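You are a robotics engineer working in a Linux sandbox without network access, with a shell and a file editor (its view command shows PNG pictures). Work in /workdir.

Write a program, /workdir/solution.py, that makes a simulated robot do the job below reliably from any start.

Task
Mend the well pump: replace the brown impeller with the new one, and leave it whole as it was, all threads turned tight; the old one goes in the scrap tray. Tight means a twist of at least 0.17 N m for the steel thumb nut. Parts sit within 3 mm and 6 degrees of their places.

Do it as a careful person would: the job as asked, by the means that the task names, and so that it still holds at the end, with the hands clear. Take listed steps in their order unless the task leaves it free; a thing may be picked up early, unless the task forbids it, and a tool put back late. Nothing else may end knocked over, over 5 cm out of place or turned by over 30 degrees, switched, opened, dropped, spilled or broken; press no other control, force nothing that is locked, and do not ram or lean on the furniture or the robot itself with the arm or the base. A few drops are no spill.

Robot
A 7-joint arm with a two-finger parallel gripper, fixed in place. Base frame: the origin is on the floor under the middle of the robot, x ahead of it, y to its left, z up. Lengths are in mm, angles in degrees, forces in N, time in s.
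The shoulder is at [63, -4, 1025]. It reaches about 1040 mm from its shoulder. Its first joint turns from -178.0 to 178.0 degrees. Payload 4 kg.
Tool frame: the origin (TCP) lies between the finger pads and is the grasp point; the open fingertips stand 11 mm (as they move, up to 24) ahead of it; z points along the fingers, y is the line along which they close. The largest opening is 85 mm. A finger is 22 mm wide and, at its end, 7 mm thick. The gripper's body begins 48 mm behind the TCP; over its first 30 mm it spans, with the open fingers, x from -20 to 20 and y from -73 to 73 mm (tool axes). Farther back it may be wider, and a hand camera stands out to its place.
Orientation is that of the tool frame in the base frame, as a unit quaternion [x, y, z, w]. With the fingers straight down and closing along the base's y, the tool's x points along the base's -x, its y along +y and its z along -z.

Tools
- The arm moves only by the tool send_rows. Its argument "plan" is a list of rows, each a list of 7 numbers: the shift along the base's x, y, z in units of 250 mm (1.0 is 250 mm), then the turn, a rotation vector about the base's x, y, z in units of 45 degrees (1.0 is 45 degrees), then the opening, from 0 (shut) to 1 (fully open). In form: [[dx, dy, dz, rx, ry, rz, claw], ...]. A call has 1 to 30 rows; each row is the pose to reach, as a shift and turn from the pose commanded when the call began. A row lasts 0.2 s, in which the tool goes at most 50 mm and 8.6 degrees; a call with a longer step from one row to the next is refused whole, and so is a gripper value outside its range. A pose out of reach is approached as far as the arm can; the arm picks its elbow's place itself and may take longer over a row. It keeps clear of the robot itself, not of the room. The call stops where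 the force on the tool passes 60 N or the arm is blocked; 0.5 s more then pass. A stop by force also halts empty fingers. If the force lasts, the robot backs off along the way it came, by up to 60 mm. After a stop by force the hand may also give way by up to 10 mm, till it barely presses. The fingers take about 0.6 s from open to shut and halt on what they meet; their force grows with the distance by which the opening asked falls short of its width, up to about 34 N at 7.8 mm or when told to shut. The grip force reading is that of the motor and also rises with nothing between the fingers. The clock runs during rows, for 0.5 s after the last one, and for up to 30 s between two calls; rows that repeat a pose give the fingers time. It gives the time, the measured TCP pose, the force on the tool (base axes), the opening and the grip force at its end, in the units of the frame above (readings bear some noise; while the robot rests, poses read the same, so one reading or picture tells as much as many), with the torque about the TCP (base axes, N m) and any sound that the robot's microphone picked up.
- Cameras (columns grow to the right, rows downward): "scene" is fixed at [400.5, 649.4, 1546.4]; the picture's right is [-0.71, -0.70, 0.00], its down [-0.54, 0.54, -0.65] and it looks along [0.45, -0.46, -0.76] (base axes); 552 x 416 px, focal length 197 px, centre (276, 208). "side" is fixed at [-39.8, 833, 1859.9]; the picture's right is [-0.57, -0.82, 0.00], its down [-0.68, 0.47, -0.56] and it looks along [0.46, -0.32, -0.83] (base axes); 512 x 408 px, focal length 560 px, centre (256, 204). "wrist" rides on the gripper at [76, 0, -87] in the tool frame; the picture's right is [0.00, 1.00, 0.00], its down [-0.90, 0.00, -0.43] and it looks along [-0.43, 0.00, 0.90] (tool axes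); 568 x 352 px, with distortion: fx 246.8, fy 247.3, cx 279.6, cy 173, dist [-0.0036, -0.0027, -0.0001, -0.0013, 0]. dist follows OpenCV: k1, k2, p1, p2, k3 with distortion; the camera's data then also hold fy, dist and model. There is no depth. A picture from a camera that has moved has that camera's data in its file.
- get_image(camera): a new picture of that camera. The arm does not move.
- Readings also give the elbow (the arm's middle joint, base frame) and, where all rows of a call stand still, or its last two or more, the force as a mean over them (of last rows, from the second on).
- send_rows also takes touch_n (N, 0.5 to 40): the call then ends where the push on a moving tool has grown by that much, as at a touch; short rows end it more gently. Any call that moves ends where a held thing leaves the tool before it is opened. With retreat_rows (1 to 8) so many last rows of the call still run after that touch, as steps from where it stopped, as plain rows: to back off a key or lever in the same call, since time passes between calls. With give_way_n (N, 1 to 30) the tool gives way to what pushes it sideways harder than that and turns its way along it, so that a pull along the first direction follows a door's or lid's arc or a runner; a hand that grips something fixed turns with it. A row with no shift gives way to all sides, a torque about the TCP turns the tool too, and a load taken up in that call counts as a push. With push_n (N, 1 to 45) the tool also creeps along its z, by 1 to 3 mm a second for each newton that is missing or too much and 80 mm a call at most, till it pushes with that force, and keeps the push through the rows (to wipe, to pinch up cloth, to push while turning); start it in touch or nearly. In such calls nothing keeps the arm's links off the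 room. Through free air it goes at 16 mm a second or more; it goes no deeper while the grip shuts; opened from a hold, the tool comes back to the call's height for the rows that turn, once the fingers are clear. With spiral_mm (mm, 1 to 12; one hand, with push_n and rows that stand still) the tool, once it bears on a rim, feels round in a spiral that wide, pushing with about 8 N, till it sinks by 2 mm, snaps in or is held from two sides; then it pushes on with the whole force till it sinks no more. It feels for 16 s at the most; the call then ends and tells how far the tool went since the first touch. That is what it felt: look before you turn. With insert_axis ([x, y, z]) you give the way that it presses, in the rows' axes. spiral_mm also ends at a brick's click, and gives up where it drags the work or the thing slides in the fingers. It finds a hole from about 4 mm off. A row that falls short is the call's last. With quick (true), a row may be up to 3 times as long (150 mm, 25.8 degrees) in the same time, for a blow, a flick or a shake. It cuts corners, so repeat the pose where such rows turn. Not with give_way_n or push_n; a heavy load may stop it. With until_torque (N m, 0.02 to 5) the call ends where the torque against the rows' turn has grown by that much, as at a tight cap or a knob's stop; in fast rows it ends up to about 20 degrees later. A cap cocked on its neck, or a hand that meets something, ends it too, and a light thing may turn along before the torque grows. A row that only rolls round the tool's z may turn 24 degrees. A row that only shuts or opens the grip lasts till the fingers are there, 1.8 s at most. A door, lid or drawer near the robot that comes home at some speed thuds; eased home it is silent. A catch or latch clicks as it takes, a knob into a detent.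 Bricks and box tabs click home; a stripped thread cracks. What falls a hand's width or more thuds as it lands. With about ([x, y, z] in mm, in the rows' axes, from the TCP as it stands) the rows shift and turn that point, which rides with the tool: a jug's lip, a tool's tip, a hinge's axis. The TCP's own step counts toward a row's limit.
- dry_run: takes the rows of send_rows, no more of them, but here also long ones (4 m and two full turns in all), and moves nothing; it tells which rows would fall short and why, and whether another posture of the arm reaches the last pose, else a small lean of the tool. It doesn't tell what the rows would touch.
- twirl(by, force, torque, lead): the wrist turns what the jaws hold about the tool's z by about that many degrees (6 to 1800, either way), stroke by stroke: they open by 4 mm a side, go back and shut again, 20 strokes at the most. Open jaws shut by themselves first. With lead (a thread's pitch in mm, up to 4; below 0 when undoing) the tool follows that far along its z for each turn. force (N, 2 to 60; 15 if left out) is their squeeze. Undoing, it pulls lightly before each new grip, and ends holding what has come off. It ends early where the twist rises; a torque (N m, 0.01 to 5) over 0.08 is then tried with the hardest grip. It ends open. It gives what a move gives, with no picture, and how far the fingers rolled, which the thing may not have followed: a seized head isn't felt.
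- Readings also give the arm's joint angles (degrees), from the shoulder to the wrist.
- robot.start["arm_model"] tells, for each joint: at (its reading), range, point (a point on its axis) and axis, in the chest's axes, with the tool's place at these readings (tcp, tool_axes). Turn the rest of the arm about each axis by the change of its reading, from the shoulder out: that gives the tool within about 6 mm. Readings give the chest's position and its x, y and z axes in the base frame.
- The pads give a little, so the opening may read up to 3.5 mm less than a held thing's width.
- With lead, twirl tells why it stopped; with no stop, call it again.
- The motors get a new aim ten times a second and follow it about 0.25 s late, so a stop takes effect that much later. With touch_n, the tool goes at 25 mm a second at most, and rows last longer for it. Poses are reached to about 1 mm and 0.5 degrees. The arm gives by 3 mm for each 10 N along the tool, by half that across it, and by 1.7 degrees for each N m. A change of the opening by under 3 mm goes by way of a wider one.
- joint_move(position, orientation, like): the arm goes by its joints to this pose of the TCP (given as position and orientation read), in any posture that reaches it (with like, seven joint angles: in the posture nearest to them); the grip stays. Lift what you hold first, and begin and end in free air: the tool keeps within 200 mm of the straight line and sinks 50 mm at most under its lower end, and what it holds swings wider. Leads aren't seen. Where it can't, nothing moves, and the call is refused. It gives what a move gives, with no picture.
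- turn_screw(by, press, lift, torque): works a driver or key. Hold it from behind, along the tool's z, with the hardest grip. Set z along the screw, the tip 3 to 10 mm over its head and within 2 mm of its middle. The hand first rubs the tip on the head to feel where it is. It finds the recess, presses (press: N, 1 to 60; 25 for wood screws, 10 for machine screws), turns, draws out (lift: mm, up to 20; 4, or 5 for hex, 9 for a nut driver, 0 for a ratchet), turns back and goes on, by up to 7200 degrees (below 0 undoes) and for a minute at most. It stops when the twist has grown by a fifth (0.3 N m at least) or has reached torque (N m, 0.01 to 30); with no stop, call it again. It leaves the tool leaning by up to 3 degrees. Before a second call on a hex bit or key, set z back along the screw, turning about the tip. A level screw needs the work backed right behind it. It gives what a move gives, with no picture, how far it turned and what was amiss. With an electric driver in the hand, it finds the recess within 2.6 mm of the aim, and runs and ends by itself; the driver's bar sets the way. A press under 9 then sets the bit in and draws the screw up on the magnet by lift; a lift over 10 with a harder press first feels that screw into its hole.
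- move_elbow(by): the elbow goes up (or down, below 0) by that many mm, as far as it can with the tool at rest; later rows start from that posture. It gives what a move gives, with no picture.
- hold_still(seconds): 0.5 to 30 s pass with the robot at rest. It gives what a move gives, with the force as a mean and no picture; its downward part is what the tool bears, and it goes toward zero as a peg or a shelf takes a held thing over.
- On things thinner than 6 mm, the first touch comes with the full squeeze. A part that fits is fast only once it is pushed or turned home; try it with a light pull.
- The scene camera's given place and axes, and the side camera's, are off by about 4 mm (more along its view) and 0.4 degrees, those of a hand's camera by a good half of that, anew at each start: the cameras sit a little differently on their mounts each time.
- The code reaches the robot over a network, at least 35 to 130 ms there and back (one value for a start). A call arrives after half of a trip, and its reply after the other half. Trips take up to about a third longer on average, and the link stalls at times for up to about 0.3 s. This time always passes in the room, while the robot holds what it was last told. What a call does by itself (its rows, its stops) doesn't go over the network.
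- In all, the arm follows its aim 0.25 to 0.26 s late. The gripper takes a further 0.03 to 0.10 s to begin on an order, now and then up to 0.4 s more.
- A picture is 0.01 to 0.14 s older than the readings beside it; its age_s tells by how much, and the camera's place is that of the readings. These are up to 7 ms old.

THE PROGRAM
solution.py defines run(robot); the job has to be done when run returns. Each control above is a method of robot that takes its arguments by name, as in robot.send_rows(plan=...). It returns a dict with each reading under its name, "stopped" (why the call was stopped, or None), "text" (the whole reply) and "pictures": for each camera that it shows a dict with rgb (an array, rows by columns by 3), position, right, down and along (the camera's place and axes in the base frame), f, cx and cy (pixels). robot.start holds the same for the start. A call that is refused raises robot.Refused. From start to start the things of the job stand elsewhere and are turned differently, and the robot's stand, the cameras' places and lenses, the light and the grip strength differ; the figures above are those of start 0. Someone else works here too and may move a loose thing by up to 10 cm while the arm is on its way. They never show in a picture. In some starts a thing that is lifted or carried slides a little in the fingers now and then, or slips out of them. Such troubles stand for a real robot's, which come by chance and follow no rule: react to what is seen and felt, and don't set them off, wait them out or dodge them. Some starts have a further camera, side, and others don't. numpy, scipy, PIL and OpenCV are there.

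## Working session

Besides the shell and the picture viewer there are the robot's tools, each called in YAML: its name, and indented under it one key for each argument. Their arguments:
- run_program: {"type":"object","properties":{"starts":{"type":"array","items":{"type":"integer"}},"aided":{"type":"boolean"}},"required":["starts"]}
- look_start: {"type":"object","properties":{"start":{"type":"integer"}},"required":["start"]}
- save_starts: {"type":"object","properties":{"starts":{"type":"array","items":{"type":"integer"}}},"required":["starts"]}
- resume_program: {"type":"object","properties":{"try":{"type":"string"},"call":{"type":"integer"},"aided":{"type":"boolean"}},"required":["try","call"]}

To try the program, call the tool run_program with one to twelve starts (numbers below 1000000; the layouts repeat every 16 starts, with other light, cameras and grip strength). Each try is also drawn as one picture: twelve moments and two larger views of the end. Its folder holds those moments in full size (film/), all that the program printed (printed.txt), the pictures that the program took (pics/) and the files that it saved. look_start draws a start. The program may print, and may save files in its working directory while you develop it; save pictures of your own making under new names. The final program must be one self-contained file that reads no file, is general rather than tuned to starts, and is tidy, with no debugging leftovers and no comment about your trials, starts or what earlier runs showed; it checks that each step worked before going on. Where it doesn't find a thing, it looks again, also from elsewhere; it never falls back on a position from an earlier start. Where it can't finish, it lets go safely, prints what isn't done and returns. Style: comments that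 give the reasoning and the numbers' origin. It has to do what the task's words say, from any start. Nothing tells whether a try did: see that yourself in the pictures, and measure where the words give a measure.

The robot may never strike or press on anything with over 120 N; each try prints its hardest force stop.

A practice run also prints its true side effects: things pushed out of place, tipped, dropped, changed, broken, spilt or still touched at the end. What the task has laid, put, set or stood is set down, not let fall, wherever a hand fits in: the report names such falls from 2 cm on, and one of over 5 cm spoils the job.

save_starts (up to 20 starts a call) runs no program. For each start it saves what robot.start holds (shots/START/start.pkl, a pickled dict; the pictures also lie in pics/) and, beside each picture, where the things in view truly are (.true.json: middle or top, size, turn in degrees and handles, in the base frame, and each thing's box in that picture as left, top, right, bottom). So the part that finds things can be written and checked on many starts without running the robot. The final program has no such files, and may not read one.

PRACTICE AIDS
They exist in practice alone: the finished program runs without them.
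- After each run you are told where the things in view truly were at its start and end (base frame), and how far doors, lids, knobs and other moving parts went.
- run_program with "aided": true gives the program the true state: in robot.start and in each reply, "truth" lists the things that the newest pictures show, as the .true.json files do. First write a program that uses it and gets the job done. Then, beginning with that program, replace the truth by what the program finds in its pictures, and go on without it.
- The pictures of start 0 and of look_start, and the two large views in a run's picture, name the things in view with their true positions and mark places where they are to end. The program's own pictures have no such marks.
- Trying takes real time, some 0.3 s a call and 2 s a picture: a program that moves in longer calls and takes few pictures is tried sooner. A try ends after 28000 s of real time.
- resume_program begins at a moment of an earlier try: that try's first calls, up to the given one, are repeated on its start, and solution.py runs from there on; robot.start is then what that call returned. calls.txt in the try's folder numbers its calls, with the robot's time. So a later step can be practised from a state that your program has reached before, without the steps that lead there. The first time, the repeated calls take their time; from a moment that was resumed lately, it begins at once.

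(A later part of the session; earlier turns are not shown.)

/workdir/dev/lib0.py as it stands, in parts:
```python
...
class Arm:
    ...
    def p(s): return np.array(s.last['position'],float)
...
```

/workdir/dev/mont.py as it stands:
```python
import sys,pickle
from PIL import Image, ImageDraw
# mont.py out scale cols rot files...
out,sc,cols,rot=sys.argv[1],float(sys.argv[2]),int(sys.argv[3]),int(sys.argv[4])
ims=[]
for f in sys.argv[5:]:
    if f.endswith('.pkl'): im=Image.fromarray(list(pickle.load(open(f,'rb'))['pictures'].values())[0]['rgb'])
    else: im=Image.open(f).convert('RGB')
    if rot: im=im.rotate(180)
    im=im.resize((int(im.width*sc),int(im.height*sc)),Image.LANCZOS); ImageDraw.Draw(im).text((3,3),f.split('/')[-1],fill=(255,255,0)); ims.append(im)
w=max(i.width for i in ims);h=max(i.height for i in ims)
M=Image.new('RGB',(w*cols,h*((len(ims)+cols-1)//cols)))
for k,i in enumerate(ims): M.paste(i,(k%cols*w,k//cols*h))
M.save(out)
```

resume_program:
  try: "004_start0"
  call: 95
  aided: true

```text
start 0: the program ran to its end; ended at 616 s after 76 calls; force stops 0; side effects: none; picture: runs/005_start0/film.png
truly, at the start (base frame, mm): impeller middle [438.0, 350.0, 729.0], turned -15.0 degrees; steel sleeve middle [548.0, 463.0, 803.0], turned -45.0 degrees; brass pump head middle [548.0, 463.0, 859.0], turned -45.0 degrees; steel thumb nut middle [511.0, 500.0, 860.0], turned -45.0 degrees; steel thumb nut middle [585.0, 426.0, 860.0], turned -45.0 degrees; scrap tray top [427.0, 569.0, 724.0], turned -20.0 degrees
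truly, at the end (base frame, mm): black diffuser middle [548.0, 462.0, 785.0], turned -45.0 degrees; impeller middle [548.0, 463.0, 804.0], turned -46.0 degrees; black diffuser middle [548.0, 462.0, 803.0], turned -45.0 degrees; impeller middle [438.0, 350.0, 729.0], turned -15.0 degrees; black diffuser middle [629.0, 340.0, 743.0], turned -13.0 degrees; steel sleeve middle [648.0, 378.0, 759.0], turned -44.0 degrees; brass pump head middle [689.0, 208.0, 747.0], turned -45.0 degrees; steel thumb nut middle [576.0, 223.0, 727.0], turned 44.0 degrees; steel thumb nut middle [541.0, 257.0, 727.0], turned 43.0 degrees; brown impeller middle [491.0, 310.0, 729.0], turned -47.0 degrees; scrap tray top [427.0, 569.0, 724.0], turned -20.0 degrees; scrap tray middle [427.0, 569.0, 734.0], turned -20.0 degrees; pump leaflet middle [809.0, 608.0, 853.0], turned -60.0 degrees
ler', [720.0, 738.0], [438.0, 350.0], -15.0, 0), ('black diffuser', [711.0, 774.0], [629.0, 340.0], -13.0, 111), ('steel sleeve', [720.0, 798.0], [648.0, 378.0], -44.0, 0), ('brass pump head', [720.0, 775.0], [689.0, 208.0], -45.0, 0), ('steel thumb nut', [720.0, 735.0], [576.0, 223.0], 44.0, 0), ('steel thumb nut', [720.0, 735.0], [541.0, 257.0], 43.0, 0), ('brown impeller', [720.0, 738.0], [491.0, 310.0], -47.0, 0)]
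go t 600.1 [490.9, 307.6, 899.7] [-45.    0.    0.1] err [-0.9 -0.5 -0.3] [ 0.2 -0.2 -0. ] F [0.9, -0.3, -0.2] T [0.02, 0.01, 0.0] open 57.4 0.0 J7 72.6 
go t 603.5 [547.7, 460.3, 899.9] [44.9  0.1  0.1] err [-0.3 -2.2 -0.1] [ 0.1  0.1 -0.1] F [1.0, -1.1, -0.2] T [0.0, 0.01, -0.01] open 85.4 0.0 J7 164.2 
    * [('black diffuser', [776.0, 794.0], [548.0, 462.0], -45.0, 0), ('impeller', [795.0, 813.0], [548.0, 463.0], -46.0, 0), ('black diffuser', [794.0, 812.0], [548.0, 462.0], -45.0, 0), ('impeller', [720.0, 738.0], [438.0, 350.0], -15.0, 0), ('black diffuser', [711.0, 774.0], [629.0, 340.0], -13.0, 111), ('steel sleeve', [720.0, 798.0], [648.0, 378.0], -44.0, 0), ('brass pump head', [720.0, 775.0], [689.0, 208.0], -45.0, 0), ('steel thumb nut', [720.0, 735.0], [576.0, 223.0], 44.0, 0), ('steel thumb nut', [720.0, 735.0], [541.0, 257.0], 43.0, 0)]
go t 605.2 [555.3, 469.6, 884.8] [ 45.1 -33.5   0.1] err [-0.8 -1.   0.3] [0.  0.1 0.1] F [-0.5, -0.7, 0.5] T [0.01, 0.02, -0.02] open 85.4 0.0 J7 126.0 
go t 606.0 [557.9, 473.0, 861.6] [ 44.9 -33.9   0.2] err [1.8 2.4 7.1] [ 0.4 -0.2  0. ] F [3.6, 3.6, 8.2] T [-0.09, 0.09, -0.05] open 85.6 0.1 J7 122.5 
go t 607.6 [556.2, 471.0, 885.1] [ 45.1 -33.5   0.1] err [0.1 0.4 0.6] [0.  0.1 0.1] F [0.1, 0.0, 0.6] T [-0.02, -0.06, 0.0] open 85.0 0.2 J7 126.5 
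go t 609.3 [548.8, 462.3, 900.4] [45.2  0.1  0.1] err [ 0.8 -0.2  0.4] [0.1 0.1 0.2] F [0.1, 0.0, 1.2] T [-0.01, 0.04, 0.0] open 85.0 0.1 J7 164.1 
go t 612.3 [547.9, 461.7, 900.7] [-45.    0.   -0.3] err [-0.1 -0.8  0.7] [-0.2  0.2 -0. ] F [-0.5, 0.0, -0.6] T [0.0, 0.0, 0.03] open 85.0 0.0 J7 76.4 
go t 613.3 [549.4, 461.4, 858.5] [-44.9   0.   -0.3] err [ 1.4 -1.1 -1.5] [-0.2  0.2  0.1] F [0.0, -0.3, -0.8] T [0.0, 0.01, -0.02] open 85.0 0.0 J7 75.0 
go t 615.1 [592.9, 420.2, 900.8] [-44.9  -0.   -0.1] err [2.5 0.1 0.8] [-0.1  0.   0.1] F [0.5, 0.4, 0.2] T [0.02, 0.0, 0.03] open 85.0 0.0 J7 83.1 
go t 616.2 [548.7, 461.8, 900.9] [-45.   -0.4   0. ] err [ 0.7 -0.7  0.9] [-0.2 -0.3 -0. ] F [-0.6, -0.3, -0.3] T [0.01, 0.03, 0.01] open 85.0 0.1 J7 76.2
```

```bash
cd /workdir; grep -v '    \*' runs/005_start0/printed.txt | cut -c1-170 | sed -n '1,8p;17,26p;35,43p'; R=runs/005_start0; python3 dev/mont.py /tmp/m.png 1.15 3 1 $R/el.pkl $R/e.pkl $R/f[0-2].pkl $R/g[01].pkl $R/g2l.pkl $R/g2.pkl $R/h[0-2].pkl $R/i[01].pkl $R/i2l.pkl
```

```text
go t 525.7 [505.5, 421.0, 960.2] [-44.1  -0.3   0.2] err [-0.1  0.9  0.2] [0.1 0.1 0. ] F [-0.4, -0.1, -3.1] T [0.03, 0.02, -0.01] open 53.9 34.1 J7 75.4 
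go t 527.5 [644.5, 376.8, 959.4] [-44.1  -0.4   0.3] err [-44.9  13.3  -0.6] [ 0.1 -0.   0. ] F [-0.4, 0.8, -2.4] T [0.02, 0.02, 0.01] open 53.9 33.8 J7 102.6 
    | out of reach, approached as far as the arm can: row 4 (row 4: joint 4 at its end (1 is at the shoulder); short by 8.0 mm and 0.0 degrees)
go t 529.4 [643.7, 377.1, 814.1] [-44.1  -0.3   0.2] err [-45.7  13.6   0.1] [0.1 0.1 0. ] F [-0.8, -0.4, -4.3] T [-0.01, -0.01, 0.01] open 53.9 34.3 J7 91.3 
touch t 532.0 [645.2, 375.5, 800.4] [-44.1  -0.3   0.1] err [-44.2  12.   11.4] [0.  0.1 0. ] F [0.1, 0.5, -2.0] T [0.0, 0.04, 0.03] open 53.9 33.6 J7 91.3 stopped in row
go t 533.4 [645.2, 375.5, 800.5] [-44.1  -0.3   0.1] err [0.  0.  0.1] [0. 0. 0.] F [-0.2, 0.6, -0.4] T [0.03, -0.02, 0.01] open 74.0 0.0 J7 91.3 
go t 534.2 [645.9, 373.6, 839.2] [-44.1  -0.3   0.1] err [ 0.7 -1.9 -1.2] [0. 0. 0.] F [0.4, 0.2, -1.5] T [0.01, 0.02, -0.03] open 74.0 0.1 J7 92.5 
go t 535.3 [646.1, 374.7, 899.0] [-44.1  -0.3   0.2] err [ 0.9 -0.8 -1. ] [ 0.1 -0.   0. ] F [-0.1, 0.1, -0.5] T [0.01, 0.02, 0.02] open 74.0 0.1 J7 95.4 
go t 550.0 [546.7, 462.9, 901.3] [-45.3  -0.3   0.2] err [-1.3  0.4  1.3] [-0.  -0.4 -0.3] F [-0.5, -0.5, -0.6] T [0.0, -0.01, -0.02] open 85.2 0.0 J7 78.4 
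go t 552.4 [548.1, 463.4, 837.0] [-45.3  -0.2   0.1] err [ 0.1  0.9 -1. ] [-0.1 -0.2 -0.3] F [0.4, 0.1, -0.5] T [-0.01, -0.01, -0.01] open 65.9 0.1 J7 75.8 
go t 554.0 [548.1, 463.4, 837.2] [-45.3  -0.2   0.2] err [ 0.1  0.9 -0.8] [ 0.  -0.3 -0.3] F [1.0, -1.0, -0.2] T [0.01, 0.0, 0.0] open 46.0 33.6 J7 75.9 
go t 557.4 [548.3, 462.5, 907.7] [-45.3  -0.2   0.1] err [ 0.3  0.  -0.3] [-0.1 -0.2 -0.3] F [-0.1, 0.8, 0.0] T [-0.03, -0.01, 0.0] open 46.0 32.9 J7 78.7 
go t 558.5 [506.9, 419.9, 908.2] [-45.3  -0.2   0.3] err [ 1.3 -0.2 -1.8] [ 0.1 -0.4 -0.3] F [0.6, -0.7, -0.8] T [-0.01, -0.01, -0.01] open 46.0 33.8 J7 72.1 
go t 559.9 [605.6, 307.6, 909.6] [-45.    0.3   0.1] err [ 1.   0.7 -0.4] [ 0.3  0.1 -0. ] F [-0.3, 0.0, 0.8] T [-0.04, -0.07, 0.02] open 46.0 33.3 J7 87.2 
go t 561.2 [610.2, 308.9, 771.4] [-45.1   0.2   2.8] err [ 5.6  2.  13.4] [ 2.1 -1.9 -0.1] F [-2.6, -0.9, 18.3] T [0.85, -0.53, 0.07] open 46.0 33.7 J7 82.6 
touch t 562.3 [609.9, 308.9, 770.8] [-45.2   0.2   3.1] err [ 5.3  2.  37.8] [ 2.4 -2.1 -0.2] F [0.8, -1.0, -0.4] T [0.08, 0.0, 0.03] open 46.0 34.2 J7 82.5 stopped in ro
go t 563.7 [610.1, 309.0, 771.0] [-45.2   0.2   3.1] err [0.2 0.1 0.2] [0. 0. 0.] F [-0.2, -0.4, -0.8] T [-0.01, -0.02, -0.01] open 66.0 0.1 J7 82.5 
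go t 564.6 [611.1, 308.6, 810.4] [-45.2   0.2   3.1] err [ 1.2 -0.3 -0.4] [0. 0. 0.] F [0.6, -0.9, 0.0] T [0.04, 0.0, -0.03] open 66.0 0.0 J7 83.8 
go t 579.6 [591.4, 419.2, 902.2] [-44.9   0.3  -0.1] err [ 1.  -0.9  2.2] [0.1 0.3 0.1] F [1.0, 0.0, -1.4] T [-0.02, -0.05, -0.03] open 84.8 0.0 J7 84.6 
go t 581.4 [547.8, 460.7, 899.5] [-45.    0.1  -0.1] err [-0.2 -1.8 -0.5] [-0.1  0.1 -0. ] F [-1.2, 1.0, -0.1] T [-0.03, 0.0, 0.01] open 84.8 0.0 J7 77.8 
go t 583.8 [548.6, 462.1, 838.9] [-45.    0.1  -0.1] err [ 0.6 -0.4 -0.1] [-0.1  0.1 -0. ] F [0.3, 0.2, 0.1] T [0.01, 0.0, -0.01] open 50.1 0.1 J7 75.9 
go t 585.2 [549.3, 461.7, 839.0] [-45.    0.1  -0.1] err [ 1.3 -0.8  0. ] [-0.1  0.1 -0. ] F [0.3, -0.6, 0.3] T [-0.03, 0.0, 0.04] open 38.0 33.7 J7 75.9 
go t 588.6 [548.2, 462.3, 908.8] [-45.    0.1  -0. ] err [ 0.2 -0.2 -0.2] [ 0.   0.1 -0. ] F [0.2, -0.5, 0.1] T [-0.02, -0.04, 0.0] open 38.0 34.2 J7 78.7 
go t 590.5 [505.3, 420.6, 909.8] [-45.    0.1  -0.1] err [-0.3  0.5 -0.2] [-0.1  0.1 -0. ] F [0.1, -0.3, -0.9] T [0.01, 0.01, 0.04] open 38.0 33.8 J7 70.9 
go t 591.8 [489.2, 307.7, 911.8] [-45.    0.1  -0.1] err [-2.2  0.8  1.8] [-0.1  0.1 -0. ] F [0.2, 0.7, -0.5] T [0.02, -0.02, 0.0] open 38.0 34.0 J7 72.7 
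go t 593.3 [491.2, 307.7, 757.8] [-45.    0.1  -0.1] err [-0.2  0.8 -0.2] [-0.1  0.1 -0. ] F [0.0, -0.1, -0.1] T [0.0, -0.02, -0.04] open 38.0 34.0 J7 65.6 
touch t 595.7 [491.8, 308.1, 746.3] [-45.    0.1  -0.1] err [ 0.4  1.2 13.3] [-0.1  0.1 -0. ] F [-0.2, -0.2, 0.7] T [-0.05, 0.01, 0.0] open 38.0 33.6 J7 65.2 stopped in r
```

View /tmp/m.png

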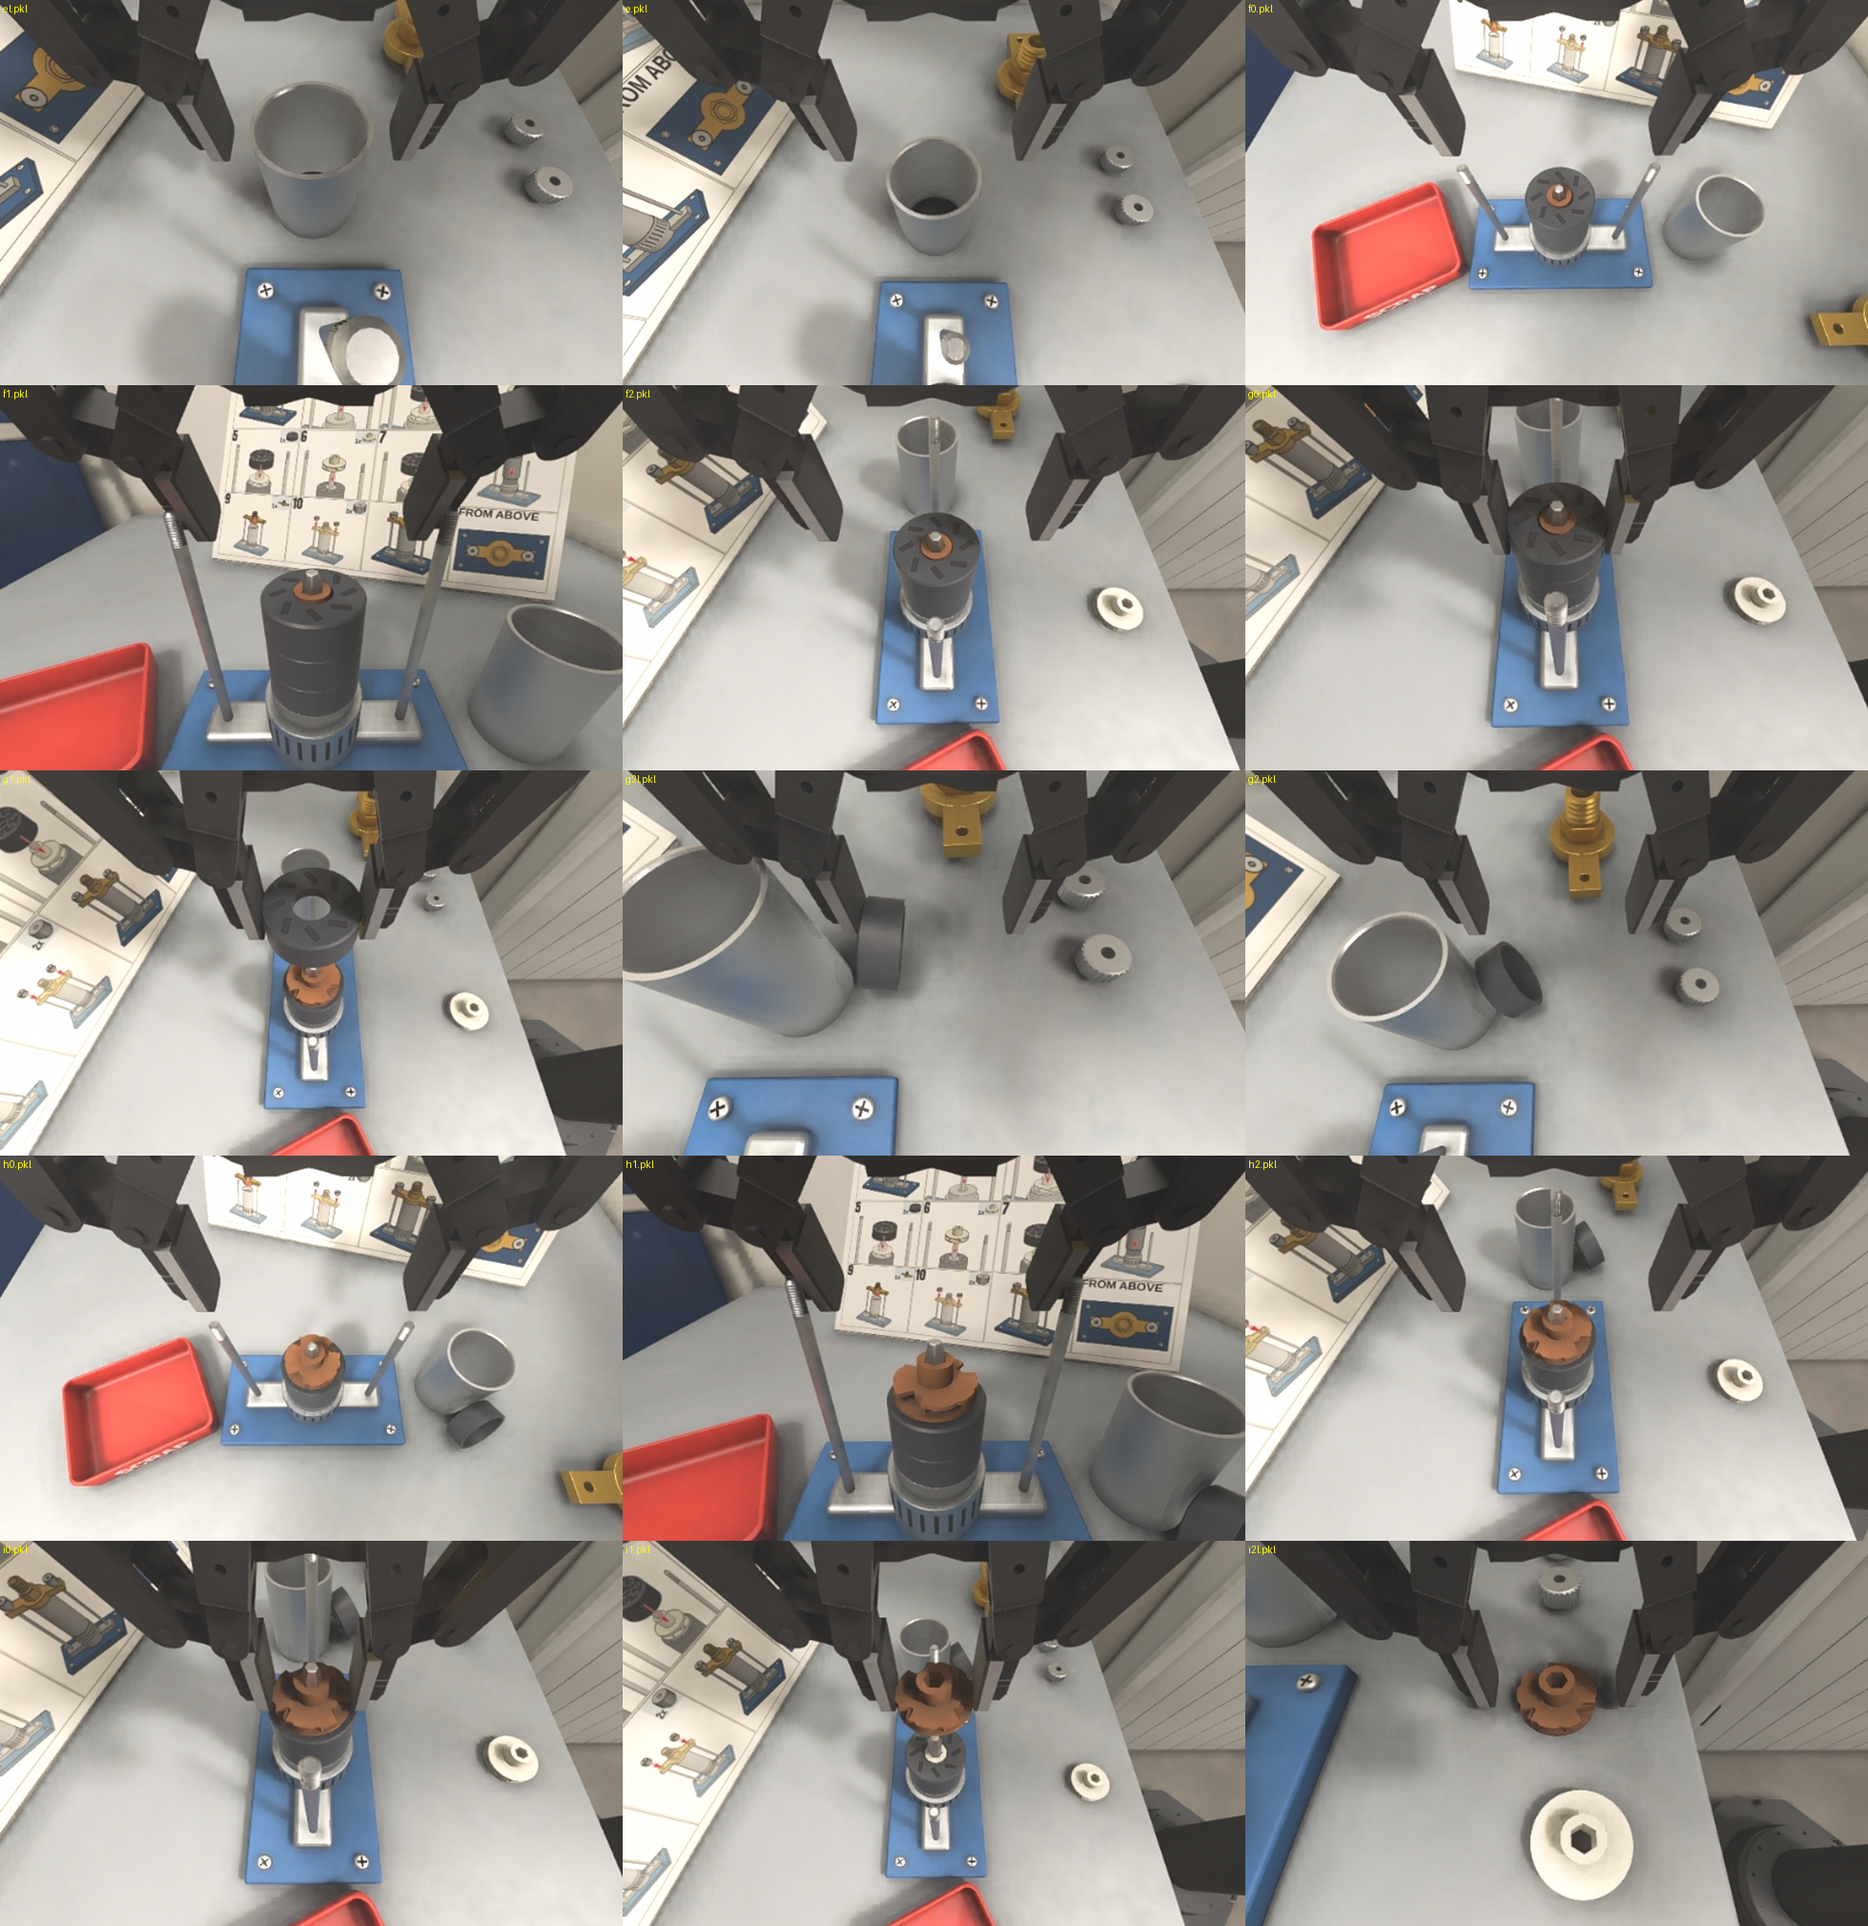

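```bash
cd /workdir; cat > dev/vis0.py <<'E'
import numpy as np, pickle, cv2, glob
from scipy.spatial.transform import Rotation as Rot
from scipy.optimize import least_squares
def load(f):
    r=pickle.load(open(f,'rb')); p=dict(r['pictures']['wrist']); p['arm']=r.get('arm'); p['name']=f; return p
def pose(p,c=np.zeros(6)):
    R=np.array([p['right'],p['down'],p['along']],float).T
    U,_,Vt=np.linalg.svd(R); R=U@Vt
    return np.array(p['position'])+R@c[:3], R@Rot.from_rotvec(c[3:],degrees=True).as_matrix()
def proj(p,X,c=np.zeros(6)):
    o,R=pose(p,c); q=(np.asarray(X,float)-o)@R; x=q[...,0]/q[...,2]; y=q[...,1]/q[...,2]
    k1,k2,p1,p2,k3=p['dist']; r2=x*x+y*y; g=1+k1*r2+k2*r2*r2
    return np.stack([p['f']*(x*g+2*p1*x*y+p2*(r2+2*x*x))+p['cx'],p['fy']*(y*g+p1*(r2+2*y*y)+2*p2*x*y)+p['cy']],-1)
def W(P,u,v,z):
    a=np.radians(P[3]); u,v,z=np.broadcast_arrays(u,v,z)
    return np.stack([P[0]+u*np.cos(a)-v*np.sin(a),P[1]+u*np.sin(a)+v*np.cos(a),P[2]+z],-1)
def rect(p,P,z,half,res,c=np.zeros(6),cu=0,cv=0):
    g=np.arange(-half,half+1e-6,res); U,V=np.meshgrid(g+cu,-g+cv); uv=proj(p,W(P,U,V,z),c).astype(np.float32)
    return cv2.remap(p['rgb'],uv[...,0],uv[...,1],cv2.INTER_CUBIC)
E
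cat > /tmp/a.py <<'E'
import sys; sys.path.insert(0,'/workdir/dev')
from vis0 import *
P=np.array([548,462.5,720,-45.])
fs=['002_start0/pump2','005_start0/f0','005_start0/f2','004_start0/d1','002_start0/pump1','005_start0/g0']
ims=[rect(load(f'/workdir/runs/{f}.pkl'),P,8,100,1/3) for f in fs]
M=np.vstack([np.hstack(ims[:3]),np.hstack(ims[3:])]); cv2.imwrite('/tmp/m.png',M[...,::-1])
E
python3 /tmp/a.py
```

```text
(no output)
```

View /tmp/m.png

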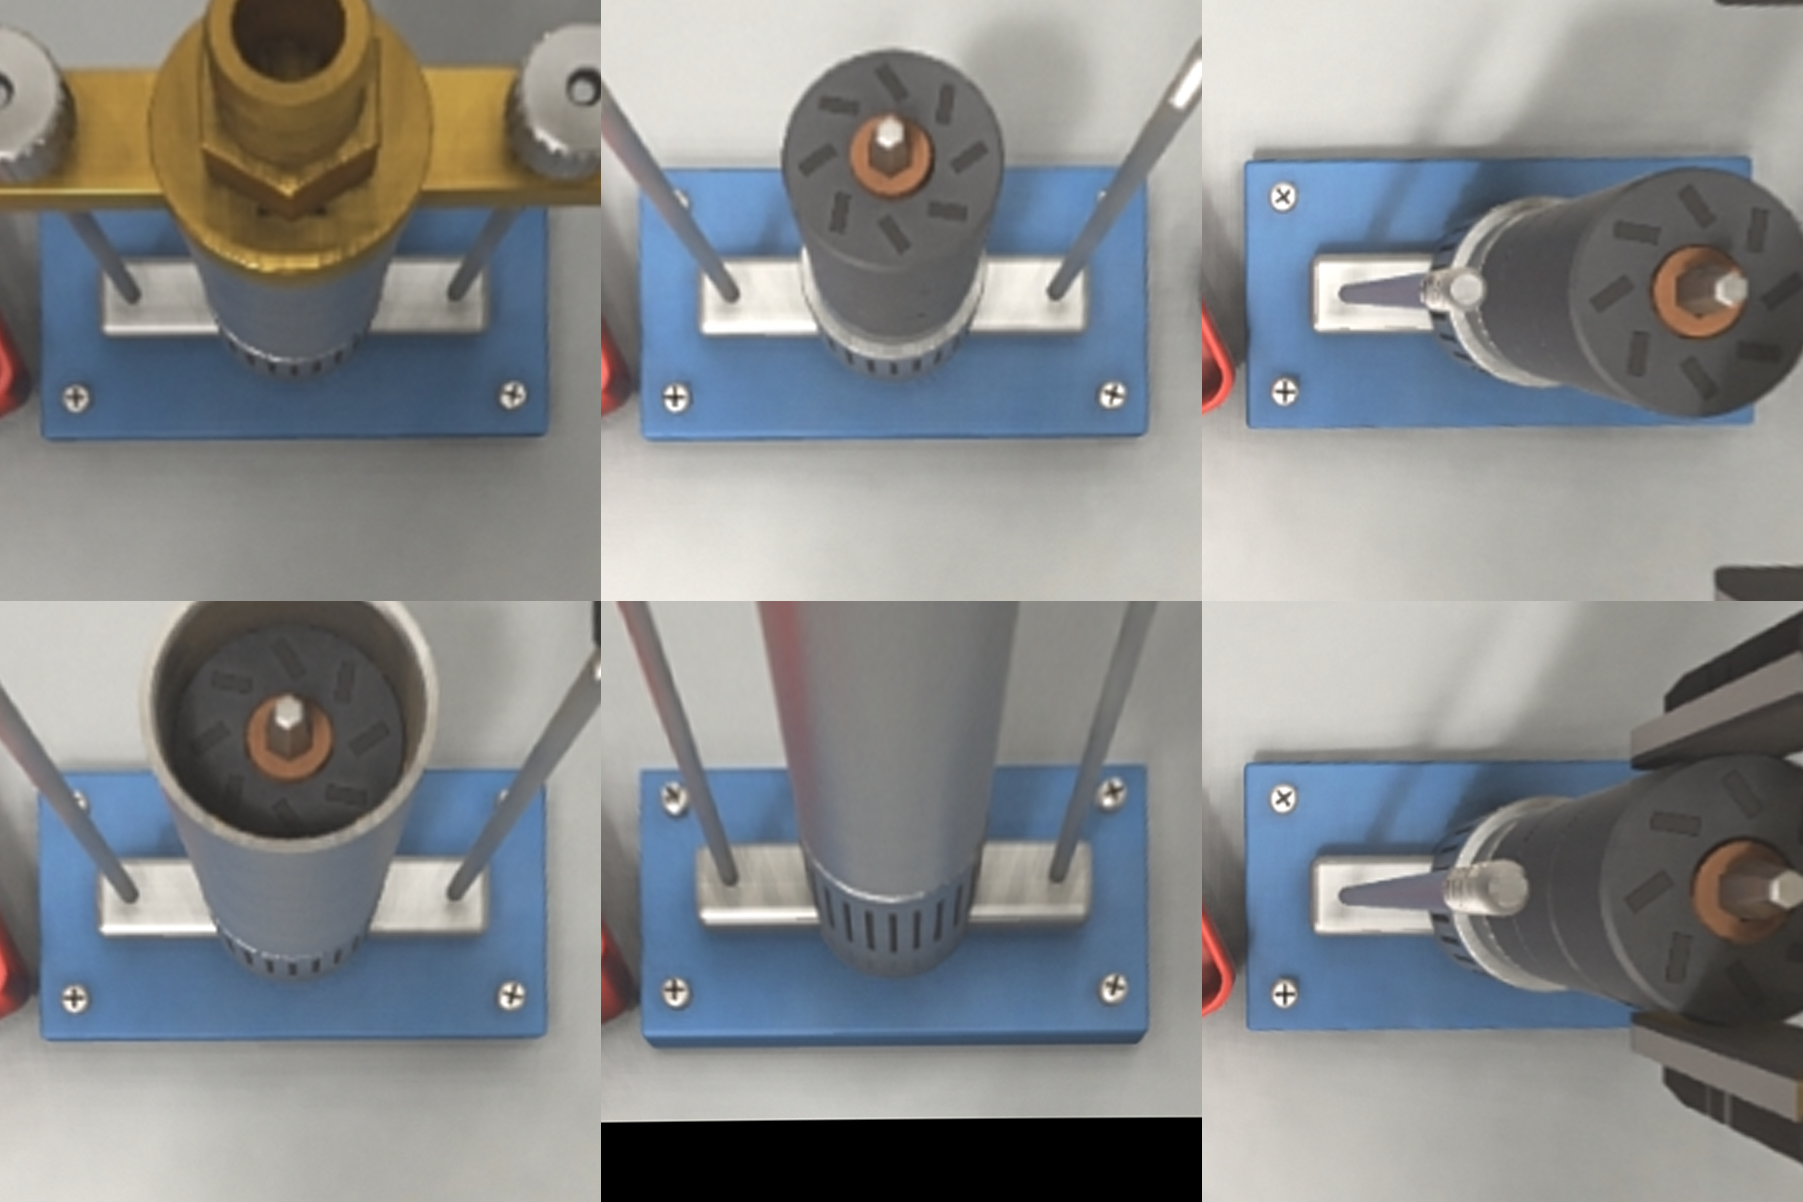

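```bash
cd /workdir; cat >> dev/vis0.py <<'E'
def samp(img,uv):
    sh=uv.shape[:-1]; uv=uv.reshape(-1,1,2).astype(np.float32)
    out=[cv2.remap(img,uv[i:i+30000,:,0],uv[i:i+30000,:,1],cv2.INTER_LINEAR,borderMode=cv2.BORDER_REPLICATE) for i in range(0,len(uv),30000)]
    return np.concatenate(out).reshape(*sh,-1)
def screw_px(p,P,c,u,v):
    im=rect(p,P,8.5,9,.25,c,u,v).astype(float)
    b=(im[...,2]-im[...,0])/(im.sum(-1)+30)
    g=np.arange(-9,9.01,.25); U,V=np.meshgrid(g,-g)
    cu=cv=0
    for it in range(6):
        r=np.hypot(U-cu,V-cv); ring=b[(r>6)&(r<7.5)]
        if len(ring)<10: return None
        bg=np.median(ring)
        w=np.clip((bg*0.8-b)/(bg*0.6),0,1)*(r<6.5)
        if w.sum()<1: return None
        cu,cv=(w*U).sum()/w.sum(),(w*V).sum()/w.sum()
    if bg<.1 or np.percentile(ring,3)<.6*bg or not 35<w.sum()/16<95: return None
    return proj(p,W(P,u+cu,v+cv,8.5),c), w.sum()/16
E
cat > /tmp/a.py <<'E'
import sys; sys.path.insert(0,'/workdir/dev')
from vis0 import *
P=np.array([548,462.5,720,-45.]); c=np.zeros(6)
ps=[load(f) for f in sorted(glob.glob('/workdir/runs/00[2-5]_start0/*.pkl')) if 'wrist' in pickle.load(open(f,'rb'))['pictures']]
S=np.array([73,33,8.5])
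for it in range(3):
    obs=[]
    for p in ps:
        for a in (-1,1):
            for b in (-1,1):
                uv=proj(p,W(P,a*73,b*33,8.5),c)
                if not(15<uv[0]<550 and 12<uv[1]<340): continue
                r=screw_px(p,P,c,a*73,b*33)
                if r: obs.append((p,a,b,r[0],r[1]))
    def res(x):
        Q=np.array([x[6],x[7],720,x[8]])
        return np.concatenate([proj(p,W(Q,a*x[9],b*x[10],x[11]),x[:6])-uv for p,a,b,uv,_ in obs])
    o=least_squares(res,np.r_[c,P[0],P[1],P[3],S],loss='soft_l1',f_scale=.3)
    c=o.x[:6]; P[[0,1,3]]=o.x[6:9]; S=o.x[9:]
    print(len(obs),np.round(o.x,2),np.sqrt(np.mean(o.fun**2)),np.median(abs(o.fun)), np.round(np.sqrt(np.diag(np.linalg.inv(o.jac.T@o.jac)))*.2,2))
for (p,a,b,uv,ar),r in zip(obs,o.fun.reshape(-1,2)):
    if np.hypot(*r)>.45: print(p['name'][-20:],a,b,np.round(r,2),round(ar))
E
python3 /tmp/a.py
```

```text
71 [-1.4300e+00  4.8000e-01 -1.7100e+00 -2.2000e-01 -1.9000e-01  3.1000e-01
  5.4793e+02  4.6304e+02 -4.4990e+01  7.2010e+01  3.2010e+01  1.2070e+01] 0.21851666337368625 0.11446865013046192 [0.17 0.2  0.2  0.04 0.04 0.03 0.05 0.05 0.03 0.03 0.04 0.2 ]
72 [-1.7000e+00  4.9000e-01 -1.8400e+00 -2.3000e-01 -1.6000e-01  3.9000e-01
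  5.4792e+02  4.6303e+02 -4.5020e+01  7.2030e+01  3.2020e+01  1.2070e+01] 0.22917386145063404 0.1217513450232488 [0.14 0.2  0.21 0.04 0.03 0.03 0.05 0.05 0.03 0.03 0.04 0.21]
72 [-1.7500e+00  4.7000e-01 -1.8800e+00 -2.4000e-01 -1.5000e-01  4.0000e-01
  5.4791e+02  4.6304e+02 -4.5020e+01  7.2030e+01  3.2030e+01  1.2060e+01] 0.23566167634163399 0.12364927130088432 [0.15 0.2  0.21 0.04 0.03 0.03 0.05 0.05 0.03 0.03 0.04 0.21]
/002_start0/imp1.pkl -1 -1 [-0.02  1.07] 66
002_start0/pump1.pkl -1 -1 [-0.48 -0.14] 88
002_start0/pump1.pkl 1 -1 [-0.47 -0.1 ] 93
uns/005_start0/e.pkl 1 -1 [-0.61  0.04] 87
uns/005_start0/e.pkl 1 1 [-0.8   0.09] 85
s/005_start0/g2l.pkl 1 -1 [0.45 0.26] 87
s/005_start0/g2l.pkl 1 1 [-0.46  0.38] 91
ns/005_start0/h3.pkl 1 -1 [-0.06 -0.47] 86
ns/005_start0/h3.pkl 1 1 [-0.06 -0.51] 86
ns/005_start0/j2.pkl -1 -1 [-0.85  0.05] 86
ns/005_start0/j2.pkl -1 1 [-0.78 -0.1 ] 84/workdir/dev/vis0.py:33: RuntimeWarning: divide by zero encountered in divide
  w=np.clip((bg*0.8-b)/(bg*0.6),0,1)*(r<6.5)
/workdir/dev/vis0.py:33: RuntimeWarning: invalid value encountered in divide
  w=np.clip((bg*0.8-b)/(bg*0.6),0,1)*(r<6.5)
```

```bash
cd /workdir; cat >> dev/vis0.py <<'E'
C0=np.array([-1.75,.47,-1.88,-.24,-.15,.40]); P0=np.array([547.91,463.04,720,-45.02])
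def panel(f,P,z,half,cu=0,cv=0,circ=(),size=480,c=C0):
    res=2*half/size; im=rect(load(f'/workdir/runs/{f}.pkl'),P,z,half,res,c,cu,cv)[:size,:size].copy()
    for k in range(-int(half//5)*5,int(half)+1,5):
        x=int(size/2+k/res); L=12 if k%10==0 else 6
        cv2.line(im,(x,0),(x,L),(255,0,0)); cv2.line(im,(0,x),(L,x),(255,0,0))
    for r in circ:
        for a in np.arange(0,360,15): cv2.circle(im,(int(size/2+r/res*np.cos(np.radians(a))),int(size/2+r/res*np.sin(np.radians(a)))),1,(0,255,0),-1)
    cv2.putText(im,f'{f[-8:]} z{z}',(20,size-8),0,.5,(255,255,0)); return im
def sheet(ims,cols=4,out='/tmp/m.png'):
    while len(ims)%cols: ims.append(ims[0]*0)
    cv2.imwrite(out,np.vstack([np.hstack(ims[i:i+cols]) for i in range(0,len(ims),cols)])[...,::-1])
E
cat > /tmp/a.py <<'E'
import sys; sys.path.insert(0,'/workdir/dev')
from vis0 import *
I=np.array([438,350,720,-45.])
sheet([panel('002_start0/pump2',P0,147,20,52,0,(3,12)),panel('003_start0/n1',P0,147,20,52,0,(3,12)),panel('003_start0/n0',P0,166,30,0,0,(9,13)),panel('003_start0/n0',P0,132,35,0,0,(16,28)),
panel('004_start0/c0',P0,132,20,52,0,(4,)),panel('004_start0/c0',P0,142,20,52,0,(3,)),panel('004_start0/c1',P0,142,20,-52,0,(3,)),panel('004_start0/d1',P0,122,35,0,0,(24.5,27)),
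panel('005_start0/f2',P0,110,30,0,0,(8,23)),panel('005_start0/f2',P0,120,15,0,0,(3,)),panel('005_start0/f1',P0,120,15,0,0,(3,)),panel('005_start0/j2',P0,93,15,0,0,(8,)),
panel('005_start0/i2l',I,18,15,0,0,(8,)),panel('005_start0/i2l',I,8,25,0,0,(19,)),panel('002_start0/imp1',I,18,15,0,0,(8,)),panel('002_start0/imp1',I,8,25,0,0,(19,)),
])
E
python3 /tmp/a.py
```

```text
(no output)
```

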